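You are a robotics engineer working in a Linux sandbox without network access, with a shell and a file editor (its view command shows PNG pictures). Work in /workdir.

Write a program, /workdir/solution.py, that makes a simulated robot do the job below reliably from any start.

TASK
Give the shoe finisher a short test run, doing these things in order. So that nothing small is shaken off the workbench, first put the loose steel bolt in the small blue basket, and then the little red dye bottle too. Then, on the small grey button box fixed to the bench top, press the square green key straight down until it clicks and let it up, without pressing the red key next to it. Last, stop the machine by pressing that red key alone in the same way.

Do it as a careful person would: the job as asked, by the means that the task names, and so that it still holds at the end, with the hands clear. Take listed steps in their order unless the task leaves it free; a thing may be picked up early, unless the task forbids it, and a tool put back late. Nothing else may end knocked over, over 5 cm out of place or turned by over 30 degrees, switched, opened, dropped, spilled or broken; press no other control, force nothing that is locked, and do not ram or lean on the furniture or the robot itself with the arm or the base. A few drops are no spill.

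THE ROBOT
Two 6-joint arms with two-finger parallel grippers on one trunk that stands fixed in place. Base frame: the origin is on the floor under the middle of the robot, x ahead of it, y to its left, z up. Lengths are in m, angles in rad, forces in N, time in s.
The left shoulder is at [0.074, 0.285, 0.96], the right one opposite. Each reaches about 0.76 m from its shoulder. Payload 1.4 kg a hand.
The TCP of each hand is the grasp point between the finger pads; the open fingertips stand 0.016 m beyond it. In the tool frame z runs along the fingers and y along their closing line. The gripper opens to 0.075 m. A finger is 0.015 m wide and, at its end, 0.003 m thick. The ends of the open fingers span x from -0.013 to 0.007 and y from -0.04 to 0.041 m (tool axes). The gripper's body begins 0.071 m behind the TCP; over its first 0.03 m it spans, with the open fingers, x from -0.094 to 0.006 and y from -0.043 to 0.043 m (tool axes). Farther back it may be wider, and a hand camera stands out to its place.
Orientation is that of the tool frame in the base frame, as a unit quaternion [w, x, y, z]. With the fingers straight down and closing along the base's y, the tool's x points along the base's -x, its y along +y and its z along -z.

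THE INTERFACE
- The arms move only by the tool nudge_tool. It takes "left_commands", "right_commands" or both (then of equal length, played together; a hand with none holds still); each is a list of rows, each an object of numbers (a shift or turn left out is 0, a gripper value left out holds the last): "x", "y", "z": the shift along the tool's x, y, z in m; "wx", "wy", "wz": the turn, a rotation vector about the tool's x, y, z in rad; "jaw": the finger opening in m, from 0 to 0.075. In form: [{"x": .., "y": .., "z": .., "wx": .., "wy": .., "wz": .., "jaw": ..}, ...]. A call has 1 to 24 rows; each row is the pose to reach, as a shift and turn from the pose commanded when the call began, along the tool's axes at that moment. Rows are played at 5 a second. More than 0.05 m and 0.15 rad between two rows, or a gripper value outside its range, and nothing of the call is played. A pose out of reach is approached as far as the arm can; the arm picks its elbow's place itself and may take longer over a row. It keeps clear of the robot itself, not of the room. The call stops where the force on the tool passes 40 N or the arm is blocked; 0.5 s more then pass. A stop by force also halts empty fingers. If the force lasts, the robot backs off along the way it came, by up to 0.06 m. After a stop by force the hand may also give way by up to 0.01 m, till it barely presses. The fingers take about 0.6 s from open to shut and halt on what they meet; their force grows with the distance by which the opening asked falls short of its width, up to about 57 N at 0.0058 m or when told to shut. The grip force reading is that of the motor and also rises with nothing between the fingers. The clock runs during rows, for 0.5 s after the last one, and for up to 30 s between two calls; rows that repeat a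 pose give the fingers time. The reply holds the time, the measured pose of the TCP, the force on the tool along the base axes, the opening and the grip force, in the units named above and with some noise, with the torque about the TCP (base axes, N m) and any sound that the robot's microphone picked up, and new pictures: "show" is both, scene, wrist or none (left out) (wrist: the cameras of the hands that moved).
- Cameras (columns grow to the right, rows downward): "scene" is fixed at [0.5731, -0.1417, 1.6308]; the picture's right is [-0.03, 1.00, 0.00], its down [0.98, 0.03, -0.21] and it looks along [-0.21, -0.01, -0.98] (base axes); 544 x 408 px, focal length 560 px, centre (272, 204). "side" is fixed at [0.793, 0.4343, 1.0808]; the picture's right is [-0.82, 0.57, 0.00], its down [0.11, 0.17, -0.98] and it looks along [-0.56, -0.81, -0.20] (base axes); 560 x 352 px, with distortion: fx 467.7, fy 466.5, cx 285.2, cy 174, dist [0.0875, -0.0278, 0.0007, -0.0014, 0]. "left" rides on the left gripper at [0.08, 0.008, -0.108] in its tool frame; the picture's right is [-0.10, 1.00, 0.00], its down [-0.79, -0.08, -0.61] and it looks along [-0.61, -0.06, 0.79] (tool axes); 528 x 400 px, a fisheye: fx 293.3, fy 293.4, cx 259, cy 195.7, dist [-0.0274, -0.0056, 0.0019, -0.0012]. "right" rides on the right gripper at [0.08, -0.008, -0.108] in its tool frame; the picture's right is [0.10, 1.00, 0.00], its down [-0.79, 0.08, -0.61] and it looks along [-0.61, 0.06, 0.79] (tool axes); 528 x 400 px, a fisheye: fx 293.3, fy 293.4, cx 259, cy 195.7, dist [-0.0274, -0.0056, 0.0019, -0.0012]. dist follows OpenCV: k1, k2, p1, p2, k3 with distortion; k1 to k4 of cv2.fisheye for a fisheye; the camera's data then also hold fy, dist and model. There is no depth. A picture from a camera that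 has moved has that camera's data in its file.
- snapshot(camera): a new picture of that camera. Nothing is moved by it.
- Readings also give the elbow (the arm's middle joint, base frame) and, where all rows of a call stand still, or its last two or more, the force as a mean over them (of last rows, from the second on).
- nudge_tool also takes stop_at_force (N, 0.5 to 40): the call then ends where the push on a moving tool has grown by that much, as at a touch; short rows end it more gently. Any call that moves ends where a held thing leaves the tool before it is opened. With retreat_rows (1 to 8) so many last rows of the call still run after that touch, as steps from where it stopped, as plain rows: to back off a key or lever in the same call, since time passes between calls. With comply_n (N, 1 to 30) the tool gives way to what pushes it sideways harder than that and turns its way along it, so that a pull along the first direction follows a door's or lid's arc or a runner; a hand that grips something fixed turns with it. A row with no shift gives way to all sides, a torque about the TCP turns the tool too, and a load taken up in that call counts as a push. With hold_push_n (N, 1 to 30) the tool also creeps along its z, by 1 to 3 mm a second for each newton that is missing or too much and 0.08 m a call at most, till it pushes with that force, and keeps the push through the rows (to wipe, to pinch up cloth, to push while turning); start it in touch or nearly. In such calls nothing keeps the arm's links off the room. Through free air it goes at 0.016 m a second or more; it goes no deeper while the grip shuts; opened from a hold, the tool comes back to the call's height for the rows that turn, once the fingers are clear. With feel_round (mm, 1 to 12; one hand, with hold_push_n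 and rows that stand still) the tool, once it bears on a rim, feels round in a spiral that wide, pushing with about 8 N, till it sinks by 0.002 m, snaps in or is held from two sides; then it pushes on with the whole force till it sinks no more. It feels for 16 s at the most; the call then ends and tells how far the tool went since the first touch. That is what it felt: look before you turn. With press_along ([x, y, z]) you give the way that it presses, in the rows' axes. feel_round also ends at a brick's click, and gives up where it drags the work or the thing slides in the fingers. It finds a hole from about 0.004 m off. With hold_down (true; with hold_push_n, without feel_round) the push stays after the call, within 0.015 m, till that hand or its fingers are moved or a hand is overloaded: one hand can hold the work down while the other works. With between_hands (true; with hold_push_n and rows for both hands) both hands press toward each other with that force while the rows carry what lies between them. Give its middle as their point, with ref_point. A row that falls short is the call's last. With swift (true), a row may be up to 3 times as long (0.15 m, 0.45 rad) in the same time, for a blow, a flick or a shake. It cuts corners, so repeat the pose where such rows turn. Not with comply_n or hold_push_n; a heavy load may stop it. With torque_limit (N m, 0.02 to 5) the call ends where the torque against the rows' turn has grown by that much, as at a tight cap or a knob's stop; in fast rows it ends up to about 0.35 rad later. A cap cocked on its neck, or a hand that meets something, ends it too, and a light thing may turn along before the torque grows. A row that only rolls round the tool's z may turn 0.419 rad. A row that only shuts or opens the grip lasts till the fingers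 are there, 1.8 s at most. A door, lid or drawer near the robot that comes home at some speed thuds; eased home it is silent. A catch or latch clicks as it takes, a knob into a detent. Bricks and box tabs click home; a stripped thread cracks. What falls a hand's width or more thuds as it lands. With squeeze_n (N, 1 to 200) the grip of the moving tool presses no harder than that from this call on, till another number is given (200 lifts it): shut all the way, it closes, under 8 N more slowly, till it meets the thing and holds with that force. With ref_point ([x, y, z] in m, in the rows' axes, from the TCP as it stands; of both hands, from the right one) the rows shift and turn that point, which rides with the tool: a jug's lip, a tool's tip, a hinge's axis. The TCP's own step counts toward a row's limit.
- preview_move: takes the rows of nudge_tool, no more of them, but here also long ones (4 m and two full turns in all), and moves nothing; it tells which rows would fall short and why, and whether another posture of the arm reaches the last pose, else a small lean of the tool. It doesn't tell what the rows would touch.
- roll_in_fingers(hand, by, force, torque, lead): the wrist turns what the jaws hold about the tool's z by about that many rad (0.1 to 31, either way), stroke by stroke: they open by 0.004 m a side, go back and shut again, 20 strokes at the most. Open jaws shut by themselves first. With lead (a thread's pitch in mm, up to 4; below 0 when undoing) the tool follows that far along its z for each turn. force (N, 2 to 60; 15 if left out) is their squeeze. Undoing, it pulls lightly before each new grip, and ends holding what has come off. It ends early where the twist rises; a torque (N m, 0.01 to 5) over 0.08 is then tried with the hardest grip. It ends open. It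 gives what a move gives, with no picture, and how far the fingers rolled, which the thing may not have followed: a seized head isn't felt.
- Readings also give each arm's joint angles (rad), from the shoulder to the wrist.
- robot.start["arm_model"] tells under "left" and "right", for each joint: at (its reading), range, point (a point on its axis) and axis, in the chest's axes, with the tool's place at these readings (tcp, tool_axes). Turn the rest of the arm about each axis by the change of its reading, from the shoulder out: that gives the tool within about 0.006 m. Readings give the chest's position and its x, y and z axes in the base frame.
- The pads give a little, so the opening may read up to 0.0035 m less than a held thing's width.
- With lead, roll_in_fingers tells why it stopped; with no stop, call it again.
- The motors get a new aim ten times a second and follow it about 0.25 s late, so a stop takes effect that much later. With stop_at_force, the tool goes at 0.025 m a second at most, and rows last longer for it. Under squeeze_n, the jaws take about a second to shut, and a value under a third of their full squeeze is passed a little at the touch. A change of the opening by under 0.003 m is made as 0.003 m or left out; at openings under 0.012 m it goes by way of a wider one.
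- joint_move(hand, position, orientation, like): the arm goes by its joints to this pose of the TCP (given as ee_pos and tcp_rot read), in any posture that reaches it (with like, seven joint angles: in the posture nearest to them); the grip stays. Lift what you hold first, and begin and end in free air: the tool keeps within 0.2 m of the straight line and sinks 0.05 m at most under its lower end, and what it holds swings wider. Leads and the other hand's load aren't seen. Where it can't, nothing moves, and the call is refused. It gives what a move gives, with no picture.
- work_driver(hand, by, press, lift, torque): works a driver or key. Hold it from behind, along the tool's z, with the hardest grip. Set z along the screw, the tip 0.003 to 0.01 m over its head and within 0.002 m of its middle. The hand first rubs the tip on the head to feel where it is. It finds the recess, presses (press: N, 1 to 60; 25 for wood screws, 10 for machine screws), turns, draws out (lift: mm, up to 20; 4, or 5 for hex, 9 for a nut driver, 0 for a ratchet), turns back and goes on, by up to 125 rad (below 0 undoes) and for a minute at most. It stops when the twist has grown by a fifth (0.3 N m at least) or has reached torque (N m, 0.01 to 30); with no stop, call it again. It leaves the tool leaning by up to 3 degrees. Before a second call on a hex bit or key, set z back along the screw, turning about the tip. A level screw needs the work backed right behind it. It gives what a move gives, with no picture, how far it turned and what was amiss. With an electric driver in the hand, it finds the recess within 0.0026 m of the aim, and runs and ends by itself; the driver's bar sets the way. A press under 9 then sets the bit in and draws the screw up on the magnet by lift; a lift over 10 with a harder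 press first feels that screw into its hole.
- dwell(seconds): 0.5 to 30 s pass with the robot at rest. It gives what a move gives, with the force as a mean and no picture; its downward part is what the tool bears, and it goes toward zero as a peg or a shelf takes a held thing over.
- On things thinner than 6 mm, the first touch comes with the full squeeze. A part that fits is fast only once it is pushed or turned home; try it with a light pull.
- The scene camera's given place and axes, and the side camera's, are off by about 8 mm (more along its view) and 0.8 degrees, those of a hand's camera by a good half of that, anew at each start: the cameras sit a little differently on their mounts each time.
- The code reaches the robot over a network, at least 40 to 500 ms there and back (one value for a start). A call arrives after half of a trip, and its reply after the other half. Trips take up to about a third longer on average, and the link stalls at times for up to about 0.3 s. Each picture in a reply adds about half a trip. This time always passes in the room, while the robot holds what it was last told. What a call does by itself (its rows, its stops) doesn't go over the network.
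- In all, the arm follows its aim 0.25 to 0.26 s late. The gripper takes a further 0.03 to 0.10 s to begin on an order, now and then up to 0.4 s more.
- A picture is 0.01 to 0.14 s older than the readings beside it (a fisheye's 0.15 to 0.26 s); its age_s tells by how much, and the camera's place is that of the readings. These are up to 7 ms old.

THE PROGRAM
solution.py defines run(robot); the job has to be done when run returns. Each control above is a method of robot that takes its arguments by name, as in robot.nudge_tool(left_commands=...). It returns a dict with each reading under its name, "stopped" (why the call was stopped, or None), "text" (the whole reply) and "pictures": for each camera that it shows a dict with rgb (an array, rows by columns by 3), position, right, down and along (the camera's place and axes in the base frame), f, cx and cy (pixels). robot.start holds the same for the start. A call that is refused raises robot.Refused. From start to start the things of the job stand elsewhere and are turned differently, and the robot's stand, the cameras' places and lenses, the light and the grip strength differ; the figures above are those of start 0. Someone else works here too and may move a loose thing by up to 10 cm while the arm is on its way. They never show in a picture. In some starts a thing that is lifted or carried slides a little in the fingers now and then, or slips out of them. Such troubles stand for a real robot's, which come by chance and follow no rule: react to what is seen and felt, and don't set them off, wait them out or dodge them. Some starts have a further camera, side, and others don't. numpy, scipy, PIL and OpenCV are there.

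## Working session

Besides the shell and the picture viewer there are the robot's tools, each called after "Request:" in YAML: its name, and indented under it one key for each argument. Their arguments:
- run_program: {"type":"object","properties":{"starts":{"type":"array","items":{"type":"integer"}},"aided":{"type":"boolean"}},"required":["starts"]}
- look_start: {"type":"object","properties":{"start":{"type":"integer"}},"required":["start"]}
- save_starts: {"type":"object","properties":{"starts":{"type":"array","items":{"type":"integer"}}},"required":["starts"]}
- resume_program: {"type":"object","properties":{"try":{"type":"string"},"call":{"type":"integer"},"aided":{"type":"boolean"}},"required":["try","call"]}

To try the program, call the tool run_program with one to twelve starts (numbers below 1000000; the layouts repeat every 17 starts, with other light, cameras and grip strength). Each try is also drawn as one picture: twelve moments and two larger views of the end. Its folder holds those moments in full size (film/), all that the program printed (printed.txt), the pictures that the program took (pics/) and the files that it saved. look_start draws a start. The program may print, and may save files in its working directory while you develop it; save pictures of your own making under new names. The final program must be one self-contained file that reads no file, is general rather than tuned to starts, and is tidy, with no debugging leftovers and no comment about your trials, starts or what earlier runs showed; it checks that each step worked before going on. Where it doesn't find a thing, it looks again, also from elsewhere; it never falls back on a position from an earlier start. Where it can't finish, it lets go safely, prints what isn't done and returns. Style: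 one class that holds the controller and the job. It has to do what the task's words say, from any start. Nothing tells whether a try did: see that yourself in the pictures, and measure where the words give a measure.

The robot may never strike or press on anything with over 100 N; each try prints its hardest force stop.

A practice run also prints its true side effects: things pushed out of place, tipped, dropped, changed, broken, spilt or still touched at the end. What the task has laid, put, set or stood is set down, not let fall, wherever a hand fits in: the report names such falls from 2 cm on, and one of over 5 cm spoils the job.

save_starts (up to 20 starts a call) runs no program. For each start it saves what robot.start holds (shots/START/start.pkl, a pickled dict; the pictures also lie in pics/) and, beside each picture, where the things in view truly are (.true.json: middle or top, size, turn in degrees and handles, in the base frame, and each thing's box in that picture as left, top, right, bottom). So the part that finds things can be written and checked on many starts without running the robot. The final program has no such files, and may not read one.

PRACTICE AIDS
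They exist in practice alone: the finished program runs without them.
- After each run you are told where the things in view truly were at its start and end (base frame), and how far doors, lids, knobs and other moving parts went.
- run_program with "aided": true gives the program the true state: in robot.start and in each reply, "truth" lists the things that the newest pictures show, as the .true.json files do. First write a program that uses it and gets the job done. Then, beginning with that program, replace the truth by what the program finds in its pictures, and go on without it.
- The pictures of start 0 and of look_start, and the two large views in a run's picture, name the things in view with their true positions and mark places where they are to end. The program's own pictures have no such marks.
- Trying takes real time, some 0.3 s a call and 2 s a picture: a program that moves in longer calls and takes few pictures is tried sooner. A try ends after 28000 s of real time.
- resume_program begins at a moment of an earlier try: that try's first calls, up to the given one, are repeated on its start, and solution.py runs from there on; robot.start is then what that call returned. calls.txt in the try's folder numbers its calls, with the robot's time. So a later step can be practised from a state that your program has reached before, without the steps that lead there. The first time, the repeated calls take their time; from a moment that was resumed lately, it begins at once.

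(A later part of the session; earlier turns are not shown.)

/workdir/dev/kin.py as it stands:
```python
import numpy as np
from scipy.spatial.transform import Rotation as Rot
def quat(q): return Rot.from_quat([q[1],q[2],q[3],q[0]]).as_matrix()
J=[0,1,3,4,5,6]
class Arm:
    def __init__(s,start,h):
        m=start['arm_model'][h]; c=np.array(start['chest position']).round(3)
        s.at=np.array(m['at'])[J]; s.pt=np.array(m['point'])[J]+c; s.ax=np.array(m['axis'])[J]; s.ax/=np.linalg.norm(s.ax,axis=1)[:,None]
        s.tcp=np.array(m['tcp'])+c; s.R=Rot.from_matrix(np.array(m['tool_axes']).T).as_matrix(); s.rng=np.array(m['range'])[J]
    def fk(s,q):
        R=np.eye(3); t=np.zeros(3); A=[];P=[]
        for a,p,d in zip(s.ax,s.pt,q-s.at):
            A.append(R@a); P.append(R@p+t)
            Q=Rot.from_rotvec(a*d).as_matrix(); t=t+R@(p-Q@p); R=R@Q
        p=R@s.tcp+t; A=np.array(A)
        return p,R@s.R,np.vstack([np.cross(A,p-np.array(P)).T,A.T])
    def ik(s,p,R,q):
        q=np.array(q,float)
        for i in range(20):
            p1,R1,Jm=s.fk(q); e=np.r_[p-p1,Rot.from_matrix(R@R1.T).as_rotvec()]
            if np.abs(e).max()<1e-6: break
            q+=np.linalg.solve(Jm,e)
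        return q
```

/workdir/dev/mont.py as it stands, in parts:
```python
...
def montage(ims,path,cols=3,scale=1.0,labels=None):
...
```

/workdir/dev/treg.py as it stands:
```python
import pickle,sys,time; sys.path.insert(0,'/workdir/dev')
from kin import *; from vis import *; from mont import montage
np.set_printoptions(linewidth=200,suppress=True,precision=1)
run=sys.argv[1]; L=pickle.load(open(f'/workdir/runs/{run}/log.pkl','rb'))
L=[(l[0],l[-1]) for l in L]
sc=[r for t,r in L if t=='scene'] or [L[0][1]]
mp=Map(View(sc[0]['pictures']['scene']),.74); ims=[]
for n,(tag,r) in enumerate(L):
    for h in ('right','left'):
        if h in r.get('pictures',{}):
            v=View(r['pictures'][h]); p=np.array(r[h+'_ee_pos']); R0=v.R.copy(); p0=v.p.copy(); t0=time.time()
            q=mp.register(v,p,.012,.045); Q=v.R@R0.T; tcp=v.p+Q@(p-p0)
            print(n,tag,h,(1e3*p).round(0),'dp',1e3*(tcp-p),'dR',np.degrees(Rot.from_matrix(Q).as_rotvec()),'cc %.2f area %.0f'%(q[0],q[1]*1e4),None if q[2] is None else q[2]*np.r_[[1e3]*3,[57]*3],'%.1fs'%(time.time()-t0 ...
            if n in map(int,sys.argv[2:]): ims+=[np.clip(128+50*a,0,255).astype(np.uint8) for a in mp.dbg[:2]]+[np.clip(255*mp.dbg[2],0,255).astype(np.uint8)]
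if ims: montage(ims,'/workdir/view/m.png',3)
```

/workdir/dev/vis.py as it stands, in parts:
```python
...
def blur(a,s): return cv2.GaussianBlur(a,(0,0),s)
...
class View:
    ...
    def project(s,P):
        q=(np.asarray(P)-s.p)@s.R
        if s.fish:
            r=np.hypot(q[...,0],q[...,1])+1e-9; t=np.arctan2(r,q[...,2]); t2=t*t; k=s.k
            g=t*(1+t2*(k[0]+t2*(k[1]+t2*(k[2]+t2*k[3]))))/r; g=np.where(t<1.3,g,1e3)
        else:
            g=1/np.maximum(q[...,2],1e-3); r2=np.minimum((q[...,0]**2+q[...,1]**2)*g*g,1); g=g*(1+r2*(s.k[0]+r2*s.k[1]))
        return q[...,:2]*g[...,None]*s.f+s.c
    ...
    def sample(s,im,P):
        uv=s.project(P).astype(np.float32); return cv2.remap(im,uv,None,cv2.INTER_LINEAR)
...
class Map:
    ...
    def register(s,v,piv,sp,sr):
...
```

View /workdir/view/m.png

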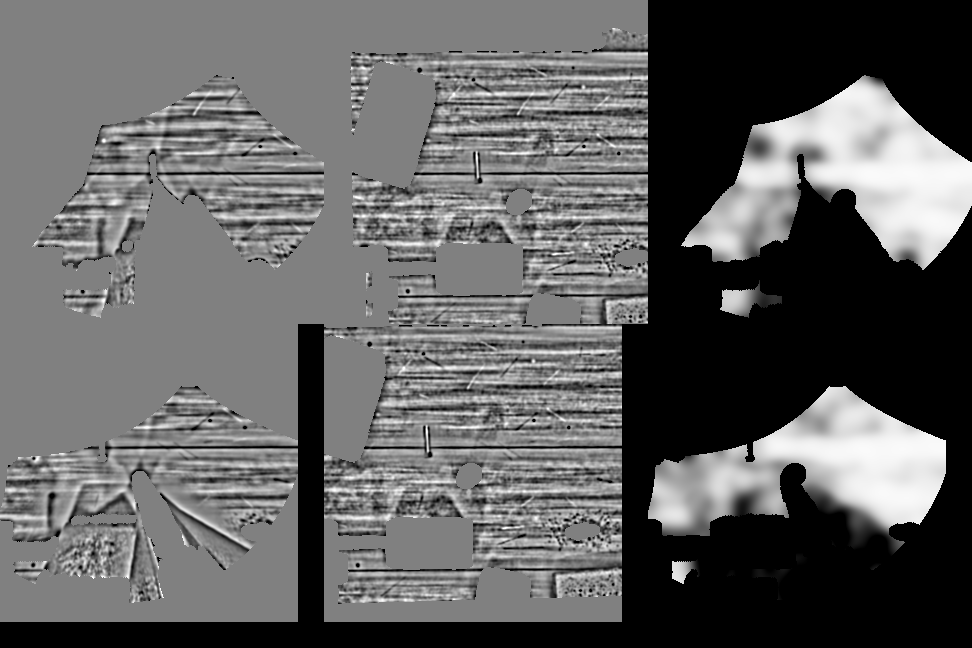

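```bash
cd /workdir
cat > dev/treg2.py <<'E'
import pickle,sys,time; sys.path.insert(0,'/workdir/dev')
from kin import *; from vis import *
np.set_printoptions(linewidth=200,suppress=True,precision=1)
for s in range(20):
    r=pickle.load(open(f'/workdir/shots/{s}/start.pkl','rb')); mp=Map(View(r['pictures']['scene']),.74); o=f'{s} '
    for h in ('right','left'):
        v=View(r['pictures'][h]); p=np.array(r[h+'_ee_pos']); R0=v.R.copy(); p0=v.p.copy(); Rt=quat(r[h+'_tcp_rot'])
        q=mp.register(v,p,.012,.06); Q=v.R@R0.T; tcp=v.p+Q@(p-p0)
        o+=f'| {(1e3*(tcp-p)).round()} {np.degrees(Rot.from_matrix(Q).as_rotvec())} cc {q[0]:.2f} a {q[1]*1e4:.0f} '
    print(o,(1e3*(p0-p)@Rt).round(),r['pictures']['right']['f'],r['pictures']['right']['rgb'].shape,r['pictures']['scene'].get('model'))
E
python3 dev/treg2.py; python3 dev/treg.py 003_start5 | awk 'NR%2==0' | cut -c1-100
```

```text
0 | [-12. -24.   3.] [-3.5 -0.8  6.9] cc 0.76 a 830 | [-19. -12.   4.] [-0.1  1.7  5.4] cc 0.70 a 1253  [  80.    7. -108.] 293.3 (400, 528, 3) None
1 | [-11.  -7.   9.] [-1.3  1.1 -3.4] cc 0.84 a 644 | [-9. -4. -0.] [-0.1 -0.5  3.5] cc 0.81 a 988  [  80.    7. -108.] 293.3 (400, 528, 3) None
2 | [21. 11. -3.] [-0.8 -2.  -0.2] cc 0.89 a 1010 | [17.  1. -9.] [-2.6  1.8 -0.1] cc 0.65 a 274  [  80.    7. -108.] 293.3 (400, 528, 3) None
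3 | [-3. 15. -5.] [ 1.6 -1.5 -2. ] cc 0.86 a 571 | [-4. 12.  1.] [ 1.4 -1.  -0.7] cc 0.76 a 987  [  80.    7. -108.] 293.3 (400, 528, 3) None
4 | [-15.   5.   6.] [ 1.5  0.4 -1.4] cc 0.76 a 934 | [-8. -3.  5.] [-1.6  2.4  0.5] cc 0.68 a 866  [  80.    7. -108.] 293.3 (400, 528, 3) None
5 | [4. 6. 5.] [ 1.1  1.2 -0.4] cc 0.78 a 558 | [ 8. 11. -4.] [-0.9  2.1  3.7] cc 0.71 a 715  [  80.    7. -108.] 293.3 (400, 528, 3) None
6 | [-10.  -4.   4.] [-2.4  1.2  5.3] cc 0.80 a 484 | [-11.  -8.  -7.] [-1.3 -4.3  1.1] cc 0.79 a 1061  [  80.    7. -108.] 293.3 (400, 528, 3) None
7 | [ 6. 12. -1.] [ 0.8  0.4 -2.9] cc 0.76 a 500 | [11. 13. -9.] [ 2.8  2.8 -0.3] cc 0.64 a 699  [  80.    7. -108.] 293.3 (400, 528, 3) None
8 | [ 8.  3. -8.] [-0.   0.  -1.6] cc 0.83 a 1028 | [10. -5. -5.] [-3.1 -2.9 -1.1] cc 0.91 a 1266  [  80.    7. -108.] 293.3 (400, 528, 3) None
9 | [-4.  0. -6.] [ 2.1 -2.1  5. ] cc 0.84 a 937 | [ 9. -8. -5.] [ 1.4 -2.1  1.3] cc 0.83 a 1370  [  80.    7. -108.] 293.3 (400, 528, 3) None
10 | [  4. -10.   3.] [ 0.4  3.3 -3.6] cc 0.86 a 862 | [ 5. -2. -3.] [-0.6 -1.2  1.8] cc 0.63 a 272  [  80.    7. -108.] 293.3 (400, 528, 3) None
11 | [12.  4.  3.] [-1.  -0.   1.3] cc 0.82 a 901 | [14. 16. -2.] [0.4 0.9 0.6] cc 0.75 a 1074  [  80.    7. -108.] 293.3 (400, 528, 3) None
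12 | [ 6. -2. -9.] [-2.7 -0.1 -1.1] cc 0.82 a 855 | [  8.   0. -11.] [ 0.3  0.4 -0.6] cc 0.73 a 1157  [  80.    7. -108.] 293.3 (400, 528, 3) None
13 | [0. 1. 0.] [ 0.5 -0.3 -0.2] cc 0.01 a 4 | [-2.  6.  5.] [0.2 2.7 0.8] cc 0.79 a 1071  [  80.    7. -108.] 293.3 (400, 528, 3) None
14 | [10. -4. -1.] [-0.2 -1.  -4.1] cc 0.83 a 620 | [14. -2. -3.] [ 0.5  2.6 -3.2] cc 0.69 a 1096  [  80.    7. -108.] 293.3 (400, 528, 3) None
15 | [-13.   2.   5.] [ 2.9 -3.3 -1.7] cc 0.73 a 658 | [-22.  -5.  13.] [-0.1  0.5 -2.5] cc 0.82 a 1144  [  80.    7. -107.] 293.3 (400, 528, 3) None
16 | [ 20.  10. -11.] [ 0.7 -1.4 -3.5] cc 0.88 a 846 | [19.  8. -3.] [3.  0.  0.7] cc 0.80 a 1305  [  80.    7. -108.] 293.3 (400, 528, 3) None
17 | [  6. -32.   0.] [-3.3 -0.9  7.8] cc 0.73 a 575 | [  7. -19.   3.] [-0.6  1.7  6. ] cc 0.77 a 537  [  80.    7. -108.] 293.3 (400, 528, 3) None
18 | [ 6.  2. -0.] [-0.9  1.1 -3.1] cc 0.85 a 747 | [ 2.  7. -1.] [-0.5 -0.8  3.5] cc 0.69 a 719  [  80.    7. -108.] 293.3 (400, 528, 3) None
19 | [ 4.  3. -7.] [-0.8 -1.8 -0.3] cc 0.83 a 849 | [ 1. -4. -4.] [-3.2  2.5 -0.9] cc 0.67 a 947  [  80.    7. -108.] 293.3 (400, 528, 3) None
0 start left [ 270.   28. 1008.] dp [ 8.3 11.3 -3.7] dR [-0.9  2.1  3.7] cc 0.70 area 850 [0.6 1.6 1
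6 down right [506. -26. 872.] dp [ 7.1 -2.9 -0.1] dR [0.3 1.4 0.2] cc 0.71 area 957 [0.2 0.5 0.3 0.1
16 far right [444.  46. 930.] dp [ 8.  -4.2  2.8] dR [-0.1  0.9  0. ] cc 0.77 area 751 [0.4 0.8 0.7 
27 up right [444.  48. 935.] dp [ 4.5 -0.6 -1.8] dR [-0.1  1.   0.5] cc 0.77 area 714 [0.4 0.8 0.7 0
30 down right [ 412. -133.  885.] dp [ 5.3 -3.6  2.9] dR [ 0.7  1.6 -0. ] cc 0.73 area 834 [0.5 0.6 
40 far right [386. -71. 932.] dp [5.4 0.  2.4] dR [ 0.   1.3 -0.3] cc 0.76 area 1013 [0.4 0.7 0.7 0.
51 up right [385. -70. 933.] dp [6.3 0.4 3. ] dR [ 0.3  1.1 -0.4] cc 0.78 area 1024 [0.4 0.7 0.8 0.1
54 down right [507. -35. 872.] dp [ 5.5 -0.4  0.2] dR [0.2 1.4 0.5] cc 0.71 area 971 [0.2 0.5 0.3 0.
64 far right [432.  56. 936.] dp [ 7.7 -6.  -3.5] dR [-0.9  1.9 -0.2] cc 0.77 area 724 [0.4 0.9 0.7 
75 up right [433.  58. 937.] dp [ 4.4 -2.3 -3.1] dR [-1.   1.8  0.3] cc 0.77 area 719 [0.3 0.9 0.7 0
78 down right [396. -78. 880.] dp [ 4.4 -1.6  2.2] dR [ 0.2  1.7 -0.1] cc 0.68 area 764 [0.4 0.6 0.6
89 far left [358.  15. 934.] dp [ 6.6 12.7 -7.2] dR [-0.4  2.5  4.2] cc 0.78 area 828 [0.6 0.7 0.7 0
100 up left [360.  17. 922.] dp [ 6.5 12.5 -8.9] dR [-0.   2.7  4. ] cc 0.77 area 825 [0.6 0.7 0.6 0
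103 down left [527. 120. 874.] dp [10.5  9.9 -2.6] dR [-2.9  2.5  2.5] cc 0.62 area 726 [0.3 0.6 0.6
113 far left [525.  73. 937.] dp [11.4 14.9 -5. ] dR [-2.5  3.1  2.9] cc 0.69 area 933 [0.3 0.6 0.6 
124 up left [526.  74. 934.] dp [14.8 11.8  2.5] dR [-3.2  1.5  2.6] cc 0.69 area 896 [0.4 0.7 0.6 0
127 down left [354.   6. 885.] dp [ 5.9 13.9 -7.6] dR [0.5 2.8 3.8] cc 0.74 area 743 [0.5 0.7 0.6 0.
137 far left [372.  72. 925.] dp [ 8.   8.5 -4.1] dR [-1.1  2.3  3. ] cc 0.66 area 845 [0.5 0.7 0.7 
148 up left [370.  73. 924.] dp [ 8.6  8.9 -5.6] dR [-1.3  2.2  3.7] cc 0.65 area 836 [0.5 0.7 0.7 0
151 down left [450. 123. 886.] dp [ 7.1 10.  -3.3] dR [-1.4  2.3  3.6] cc 0.67 area 809 [0.5 0.6 0.4
161 far left [451. 109. 933.] dp [ 7.5 11.1 -2.9] dR [-1.4  2.2  3.9] cc 0.74 area 968 [0.6 0.6 0.4 
172 up left [449. 109. 934.] dp [ 9.4  9.9 -3.2] dR [-1.6  1.8  3.8] cc 0.75 area 982 [0.6 0.6 0.4 0
```

```bash
cd /workdir; cat > dev/z.py <<'E'
import pickle,numpy as np,cv2,sys
sys.path.insert(0,'dev'); from mont import montage
def crop(im,x,y,w,h,k,g=1.0):
    c=im[y:y+h,x:x+w].astype(float)/255
    return cv2.resize((255*c**g).astype(np.uint8),None,fx=k,fy=k,interpolation=cv2.INTER_CUBIC)
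def L(s,c): return pickle.load(open(f'shots/{s}/start.pkl','rb'))['pictures'][c]['rgb']
a=crop(cv2.imread('runs/002_start0/pics/011_right.png')[...,::-1],70,140,390,170,4,.6)
b=crop(L(8,'left'),70,130,390,170,4,.6)
montage([a,b],'view/m.png',1)
E
python3 dev/z.py
```

```text
(no output)
```

View /workdir/view/m.png

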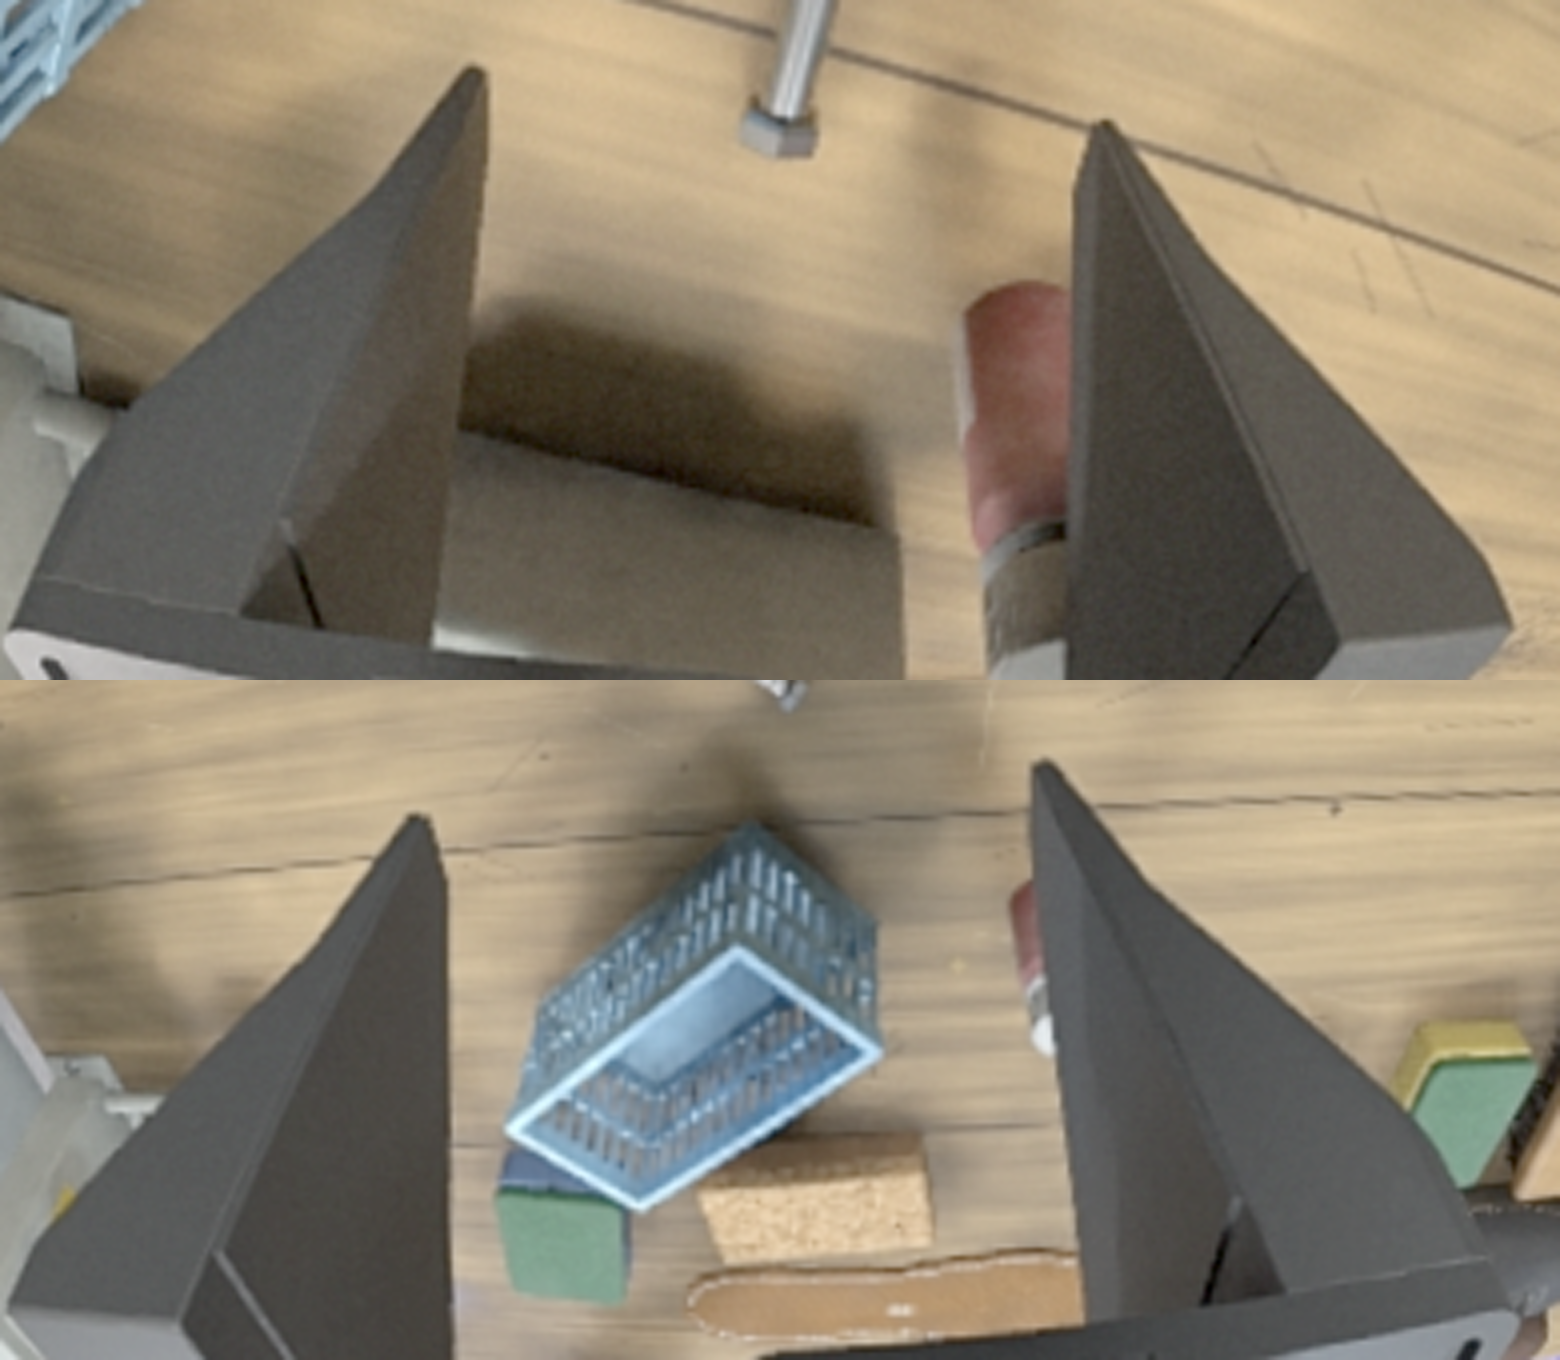

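```bash
cd /workdir; cat > dev/fing.py <<'E'
import pickle,sys; sys.path.insert(0,'/workdir/dev')
from kin import *; from vis import *; from mont import montage
from scipy.optimize import minimize
from scipy.ndimage import map_coordinates
np.set_printoptions(linewidth=200,suppress=True,precision=1)
def toolview(r,h):
    v=View(r['pictures'][h]); p=np.array(r[h+'_ee_pos']); R=quat(r[h+'_tcp_rot']); v.p=(v.p-p)@R; v.R=R.T@v.R; return v
D=[]
for s in range(20):
    r=pickle.load(open(f'/workdir/shots/{s}/start.pkl','rb'))
    for h in ('right','left'):
        if (s,h)==(13,'right'): continue
        v=toolview(r,h); g=np.log(v.rgb[...,:2].astype(np.float32).mean(2)+10); D.append((s,h,v,[blur(g,2.),blur(g,.6)],r[h+'_finger_gap']))
# outline: (x, thickness beyond the pad, z) in mm, from the root's outer side round the tip to the far edge
M=np.array([[6.5,21,-40],[6.5,6,-7],[6.5,3,14],[5,2.5,16],[5,0,16],[-9,0,15],[-40,0,-22]],float)
CN=[14,8,1,2,3,14]
def pts(M,gap):
    P=[];T=[]
    for sg in (-1,1):
        V=M*1e-3; V=np.c_[V[:,0],sg*(V[:,1]+gap/2),V[:,2]]
        for a,b,n in zip(V[:-1],V[1:],CN):
            for t in (np.arange(n)+.5)/n: P.append(a+t*(b-a)); T.append(sg*(b-a)/np.linalg.norm(b-a))
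    return np.array(P),np.array(T)
def score(d,M,offs,lev):
    s,h,v,G,gap=d; P,T=pts(M,gap); Q=P[None]-offs[:,None]; uv=v.project(Q); t=v.project(Q+T*1e-3)-uv; t/=np.linalg.norm(t,axis=-1,keepdims=True)
    n=np.stack([-t[...,1],t[...,0]],-1)*(2.5,1.)[lev]
    f=lambda a: map_coordinates(G[lev],[a[...,1],a[...,0]],order=1)
    return np.tanh((f(uv+n)-f(uv-n))/1.0).mean(1)
def fit(d,M,x0=None):
    if x0 is None:
        g=np.arange(-14,15,1.75)*1e-3; O=np.stack(np.meshgrid(g,g,g),-1).reshape(-1,3); x0=O[np.argmax(score(d,M,O,0))]
        x0=minimize(lambda x:-score(d,M,x[None]*1e-3,0)[0],x0*1e3,method='Powell').x*1e-3
    r=minimize(lambda x:-score(d,M,x[None]*1e-3,1)[0],x0*1e3,method='Nelder-Mead',options=dict(initial_simplex=x0*1e3+np.vstack([np.zeros(3),np.eye(3)*.6]),xatol=.02)); return r.x*1e-3,-r.fun
free=[(0,1),(1,1),(1,2),(2,1),(3,0),(3,1),(4,0),(5,0),(6,0)]
O=[None]*len(D)
for it in range(6):
    F=[fit(d,M,o if it>2 else None) for d,o in zip(D,O)]; O=np.array([f[0] for f in F]); sc=np.array([f[1] for f in F])
    print(it,'mean',1e3*O.mean(0),'sd',1e3*O.std(0),'score %.3f min %.3f'%(sc.mean(),sc.min()))
    def mk(x):
        N=M.copy()
        for (i,j),a in zip(free,x): N[i,j]=a
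        return N
    r=minimize(lambda x:-np.mean([score(d,mk(x),o[None],int(it>1))[0] for d,o in zip(D[::2 if it<4 else 1],O[::2 if it<4 else 1])]),[M[k] for k in free],method='Powell',options=dict(maxiter=2,xtol=.02)); M=mk(r.x); print(M.round(1).tolist())
for d,o,s in zip(D,O,sc): print(d[0],d[1][0],1e3*o,'%.2f'%s,end=' | ')
ims=[]
for k in (0,5,17,30):
    d=D[k]; im=cv2.resize(d[2].rgb[130:290,90:430],None,fx=2.3,fy=2.3,interpolation=cv2.INTER_CUBIC)
    for u in d[2].project(pts(M,d[4])[0]-O[k]): cv2.circle(im,tuple(((u-[90,130]+.5)*2.3-.5).round().astype(int)),1,(0,255,0),-1)
    ims.append(im)
montage(ims,'view/m.png',2)
E
time python3 dev/fing.py
cat > dev/z.py <<'E'
import pickle,numpy as np,cv2,sys,json
sys.path.insert(0,'dev'); from mont import montage
ims=[];lab=[]
for name in ('bolt','small dye bottle'):
  for s in range(20):
    im=pickle.load(open(f'shots/{s}/start.pkl','rb'))['pictures']['scene']['rgb']; im=np.pad(im,((30,30),(30,30),(0,0)))
    b=[t for t in json.load(open(f'shots/{s}/pics/000_scene.true.json'))['things'] if t['name']==name][0]['box']
    x,y=(b[0]+b[2])//2+30,(b[1]+b[3])//2+30; ims.append(im[y-24:y+24,x-24:x+24]); lab.append(s)
montage(ims,'view/z.png',10,3,lab)
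E
python3 dev/z.py
```

```text
0 mean [-1.5  0.5  7.7] sd [4.  2.7 5.2] score 0.414 min 0.290
[[6.5, 20.3, -40.0], [6.5, 6.2, -5.6], [6.5, 3.2, 14.0], [5.8, 3.5, 16.0], [8.6, 0.0, 16.0], [-11.9, 0.0, 15.0], [-36.5, 0.0, -22.0]]
1 mean [-1.2  0.5  7.3] sd [3.9 2.7 5. ] score 0.487 min 0.343
[[6.5, 20.3, -40.0], [6.5, 6.1, -5.1], [6.5, 3.3, 14.0], [6.1, 3.3, 16.0], [8.4, 0.0, 16.0], [-11.9, 0.0, 15.0], [-36.1, 0.0, -22.0]]
2 mean [-1.1  0.5  7.1] sd [3.9 2.7 5.1] score 0.487 min 0.339
[[6.5, 20.3, -40.0], [6.5, 6.1, -5.2], [6.5, 3.1, 14.0], [6.0, 3.2, 16.0], [8.8, 0.0, 16.0], [-11.5, 0.0, 15.0], [-35.9, 0.0, -22.0]]
3 mean [-1.1  0.5  7. ] sd [3.9 2.7 5.1] score 0.490 min 0.336
[[6.5, 20.3, -40.0], [6.5, 6.2, -5.4], [6.5, 3.1, 14.0], [6.0, 3.2, 16.0], [8.8, 0.0, 16.0], [-11.2, 0.0, 15.0], [-35.9, 0.0, -22.0]]
4 mean [-1.   0.5  6.9] sd [3.9 2.7 5.1] score 0.491 min 0.338
[[6.5, 20.4, -40.0], [6.5, 6.2, -5.6], [6.5, 3.1, 14.0], [5.9, 3.2, 16.0], [8.7, 0.0, 16.0], [-11.2, 0.0, 15.0], [-35.8, 0.0, -22.0]]
5 mean [-1.   0.5  6.8] sd [3.9 2.7 5.1] score 0.491 min 0.335
[[6.5, 20.4, -40.0], [6.5, 6.3, -5.8], [6.5, 3.1, 14.0], [5.9, 3.2, 16.0], [8.7, 0.0, 16.0], [-11.1, 0.0, 15.0], [-35.7, 0.0, -22.0]]
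0 r [-2.7 -3.8  8.2] 0.49 | 0 l [ 2.3 -1.5  4.2] 0.52 | 1 r [ 3.6  0.4 -1.4] 0.36 | 1 l [-0.8  0.7  7.7] 0.47 | 2 r [-4.5 -2.   5.7] 0.49 | 2 l [-3.9  2.2 17.6] 0.54 | 3 r [-4.2  5.  16.2] 0.46 | 3 l [-0.9  1.   8.7] 0.50 | 4 r [2.9 2.4 2.5] 0.42 | 4 l [ 2.8 -1.2  4.9] 0.59 | 5 r [10.1 -1.3 -9. ] 0.34 | 5 l [-4.   1.2  8.9] 0.57 | 6 r [-0.3  2.   0.8] 0.39 | 6 l [-1.5 -0.1 12.3] 0.59 | 7 r [-5.   7.   8.2] 0.35 | 7 l [-6.3  1.5 13.4] 0.62 | 8 r [-1.3  5.3  6.6] 0.47 | 8 l [-4.   3.6  5. ] 0.60 | 9 r [ 3.7 -1.9  3.5] 0.53 | 9 l [-5.2  0.5  4. ] 0.60 | 10 r [-2.2  1.6  4.2] 0.45 | 10 l [-7.4 -2.   9. ] 0.50 | 11 r [ 0.5 -0.9  3.6] 0.48 | 11 l [-1.5  4.4  9. ] 0.60 | 12 r [-2.8  1.6  9.2] 0.46 | 12 l [-7.4 -0.  13.1] 0.53 | 13 l [ 3.3 -6.8  7.1] 0.49 | 14 r [ 3.4 -2.4  4.2] 0.49 | 14 l [-2.9 -1.8 10.1] 0.53 | 15 r [-1.7  3.8 11.7] 0.37 | 15 l [ 7.1  0.2 -3.8] 0.53 | 16 r [-0.1 -0.2  8.4] 0.44 | 16 l [4.3 3.5 2.9] 0.56 | 17 r [ 2.2 -3.7  8.7] 0.45 | 17 l [-3.2 -1.4  2.4] 0.57 | 18 r [-1.8  2.   6.7] 0.39 | 18 l [-0.9  1.7  7.8] 0.49 | 19 r [-5.6 -1.9 11.6] 0.38 | 19 l [-4.2 -0.2 10.7] 0.55 | 
real	0m52.540s
user	0m50.552s
sys	0m1.402s
```

View /workdir/view/m.png

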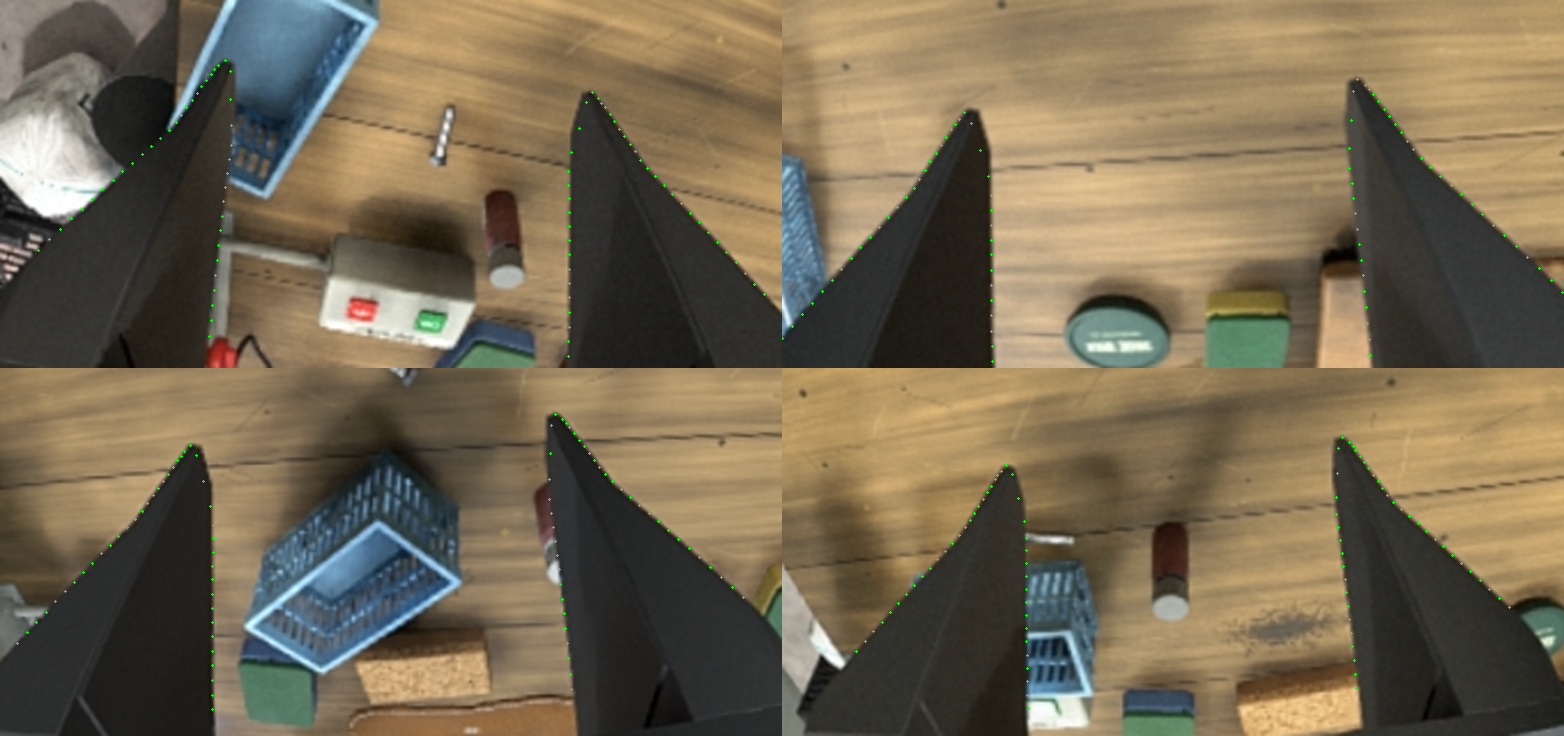

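View /workdir/view/z.png

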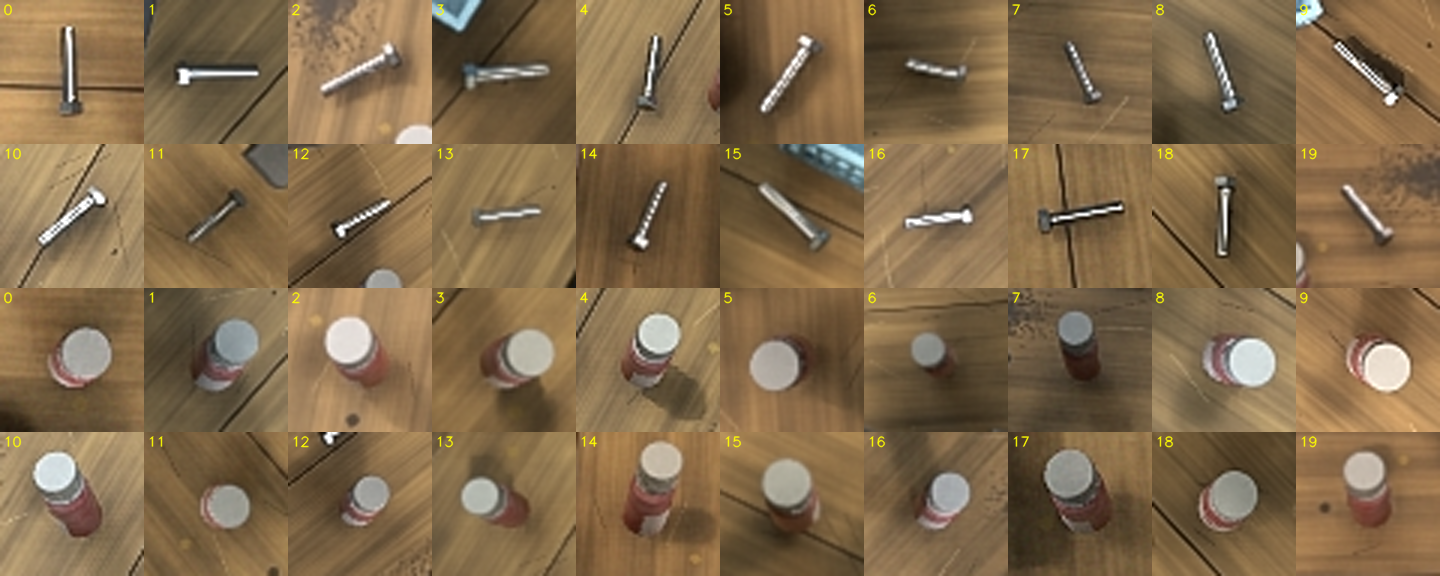

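```bash
cd /workdir; python3 - <<'E'
src=open('dev/fing.py').read()
head=src[:src.index("free=[")]
tail='''
M=np.array([[6.5, 20.4, -40.0], [6.5, 6.3, -5.8], [6.5, 3.1, 14.0], [5.9, 3.2, 16.0], [8.7, 0.0, 16.0], [-11.1, 0.0, 15.0], [-35.7, 0.0, -22.0]])
L=pickle.load(open('/workdir/runs/002_start0/log.pkl','rb'))
for n,(tag,r) in enumerate(L):
    if 'right' in r.get('pictures',{}):
        v=toolview(r,'right'); g=np.log(v.rgb[...,:2].astype(np.float32).mean(2)+10); d=(0,'r',v,[blur(g,2.),blur(g,.6)],r['right_finger_gap'])
        o,s=fit(d,M)
        # tips
        gap=d[4]; uv=v.project(np.array([[.006,sg*(gap/2+.0015),.016] for sg in(-1,1)])-o)
        print(n,tag,gap,1e3*o,'%.2f'%s,uv.ravel(),1e3*v.p)
'''
open('dev/fing2.py','w').write(head.replace('for s in range(20):','for s in range(0):')+tail)
E
python3 dev/fing2.py
```

```text
0 start 0.0751 [-2.6 -3.8  8. ] 0.49 [186.5 159.2 347.5 173.1] [  80.6   -8.2 -108.8]
4 fix 0.0751 [-2.7 -3.9  8.6] 0.47 [186.4 159.3 347.6 173.2] [  80.7   -8.  -109. ]
7 fix 0.0751 [-2.9 -3.6  8.5] 0.47 [186.4 159.3 347.5 173.3] [  80.8   -8.3 -109.1]
10 fix 0.0751 [-2.6 -3.5  8.3] 0.41 [186.5 159.4 347.5 173.2] [  80.5   -8.5 -109. ]
11 near 0.0304 [-4.2 -3.7 10.8] 0.48 [232.8 162.7 304.6 169.1] [  80.8   -8.  -109.1]
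12 touch 0.0304 [-3.6 -3.4 10.3] 0.49 [233.  162.6 304.5 168.9] [  80.5   -8.2 -109.2]
13 shut 0.0 [ 6.2 -5.1 -3.3] 0.28 [266.  168.  271.7 168.5] [  80.5   -8.2 -109. ]
14 lift 0.0 [-3.5 -3.7 10.7] 0.28 [265.5 167.2 272.  167.7] [  80.9   -7.9 -108.7]
16 over 0.0 [-1.9 -4.1  9.4] 0.25 [265.4 167.1 271.8 167.7] [  80.4   -7.9 -108.8]
17 in 0.0 [ 6.  -5.1 -3.5] 0.25 [266.  167.8 271.8 168.3] [  80.7   -8.1 -108.9]
18 open 0.018 [-2.4 -3.6  5.7] 0.20 [246.3 161.4 289.9 165.1] [  80.7   -8.2 -109.1]
19 out 0.018 [-9.4 -2.4 20.7] 0.36 [244.  165.  293.4 169.2] [  80.5   -8.4 -109. ]
21 bottle 0.06 [-2.8 -3.7  9.6] 0.56 [201.7 160.6 333.9 172.2] [  80.3   -8.2 -109.1]
23 bottle 0.06 [-3.5 -3.5  9.8] 0.41 [201.  160.9 333.9 172.3] [  80.9   -8.2 -108.6]
24 shut 0.0249 [ 5.  -7.2 -2.4] 0.28 [246.2 165.8 299.8 170.6] [  80.9   -8.  -108.7]
25 lift 0.0249 [-5.5 -3.1 14. ] 0.50 [237.8 164.  299.5 169.4] [  80.5   -8.1 -109. ]
27 over 0.0249 [-6.1 -2.9 15.1] 0.34 [237.3 164.3 299.6 169.6] [  80.5   -8.4 -109. ]
28 in 0.0249 [-14.6  -7.3 -13.9] 0.15 [250.6 121.5 304.2 126.8] [  80.6   -8.3 -108.8]
29 open 0.036 [ -1.1  -2.8 -17.2] 0.19 [230.1 140.1 301.  146.4] [  80.7   -8.4 -108.7]
30 out 0.036 [  3.5  -5.4 -29.3] 0.17 [235.3 138.7 300.8 144.7] [  81.    -8.  -108.9]
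33 green 0.0 [-4.4 -3.3 10. ] 0.29 [265.5 164.4 272.  165. ] [  80.9   -8.2 -108.9]
34 press 0.0 [-3.2 -3.7  8.7] 0.34 [265.5 164.5 271.9 165.1] [  80.7   -8.  -109.1]
35 up 0.0 [-6.3 -3.1 12.8] 0.27 [265.5 164.4 272.1 164.9] [  81.    -8.1 -108.7]
39 red 0.0 [-2.2 -3.4  7. ] 0.36 [265.5 164.6 271.8 165.2] [  80.4   -8.5 -108.9]
40 press 0.0 [-3.8 -3.5  9.3] 0.38 [265.4 164.6 271.9 165.2] [  80.7   -8.1 -108.7]
41 up 0.0 [-3.8 -3.4  9.2] 0.37 [265.4 164.4 271.8 165. ] [  80.6   -8.3 -108.9]
```

```bash
cd /workdir; df -h . | tail -1
cat > dev/z.py <<'E'
import pickle,numpy as np,cv2,sys,json
sys.path.insert(0,'dev'); from mont import montage; from vis import *; from kin import *
np.set_printoptions(suppress=True,precision=1,linewidth=160)
r=pickle.load(open('shots/6/start.pkl','rb')); v=View(r['pictures']['side']); p=np.array(r['left_ee_pos']); R=quat(r['left_tcp_rot'])
px=np.array([(295,503),(272,500),(310,492),(250,465),(200,400),(165,355),(110,320),(58,300),(58,278),(345,278),(345,305),(330,390),(328,245),(300,222),(50,255),(65,150),(125,150),(265,215),(548,178),(602,128),(557,92),(512,145),(280,108),(0,50)])
uv=(px+.5)/3-.5+[290,0]
for u,a,y in zip(uv,px,[.04,.04,.04,.045,.05,.052,.058,.06,.06,.06,.06,.055,.04,.04,.04,.01,.01,0,.01,.01,.01,.01,0,.03]):
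    d=v.ray(u)@R; o=(v.p-p)@R; q=o+d*(y-o[1])/d[1]; print(a,(1e3*q).round(),end=' | ')
print()
# metric top views of start 0 (scene) at several heights
r=pickle.load(open('shots/8/start.pkl','rb')); v=View(r['pictures']['scene']); ims=[]
a=np.radians(130); U=np.array([np.cos(a),np.sin(a),0]); W=np.array([-U[1],U[0],0])
g=np.arange(-.08,.08,.0004); h=g[75:-75]
P=np.array([.544,.181,.815])+h[:,None,None]*W+g[None,:,None]*U
L=pickle.load(open('runs/002_start0/log.pkl','rb')); mp=Map(View(L[0][1]['pictures']['scene']),.74)
def reg(n):
    r=L[n][1]; v=View(r['pictures']['right']); mp.register(v,np.array(r['right_ee_pos']),.012,.06); return v
def gridim(im,st):
    im=im.copy(); im[::st,::5]=255,0,0; im[::5,::st]=255,0,0; return im
v=reg(16); a=np.radians(-17); U=np.array([np.cos(a),np.sin(a),0]); W=np.array([-U[1],U[0],0])
c=np.array([.415-.010,-.241-.012,0])
for z in (.815,.744):
    ims.append(gridim(v.sample(v.rgb,c+[0,0,z]+h[:,None,None]*W+g[None,:,None]*U),25))
v=reg(7); ims.append(gridim(v.sample(v.rgb,np.array([.60,-.13,.792])+h[:,None,None]*[1,0,0]+g[None,:,None]*[0,1,0]),25))
for n in (29,30,31): ims.append(cv2.resize(cv2.imread(f'runs/002_start0/pics/0{n}_right.png')[:330,:,::-1],(400,250)))
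montage(ims,'view/m.png',3,1.3)
E
python3 dev/z.py
```

```text
/dev/vda        252G  1.6G   80G   2% /
[295 503] [ 3. 40. 19.] | [272 500] [-5. 40. 18.] | [310 492] [ 9. 40. 15.] | [250 465] [-14.  45.   4.] | [200 400] [-32.  50. -20.] | [165 355] [-45.  52. -36.] | [110 320] [-64.  58. -49.] | [ 58 300] [-82.  60. -56.] | [ 58 278] [-82.  60. -63.] | [345 278] [ 14.  60. -61.] | [345 305] [ 14.  60. -52.] | [330 390] [ 11.  55. -23.] | [328 245] [ 12.  40. -72.] | [300 222] [  2.  40. -80.] | [ 50 255] [-85.  40. -71.] | [ 65 150] [ -79.   10. -108.] | [125 150] [ -57.   10. -107.] | [265 215] [ -4.   0. -83.] | [548 178] [ 95.  10. -93.] | [602 128] [ 112.   10. -110.] | [557  92] [  95.   10. -123.] | [512 145] [  81.   10. -105.] | [280 108] [   0.    0. -121.] | [ 0 50] [-102.   30. -141.] | 
```

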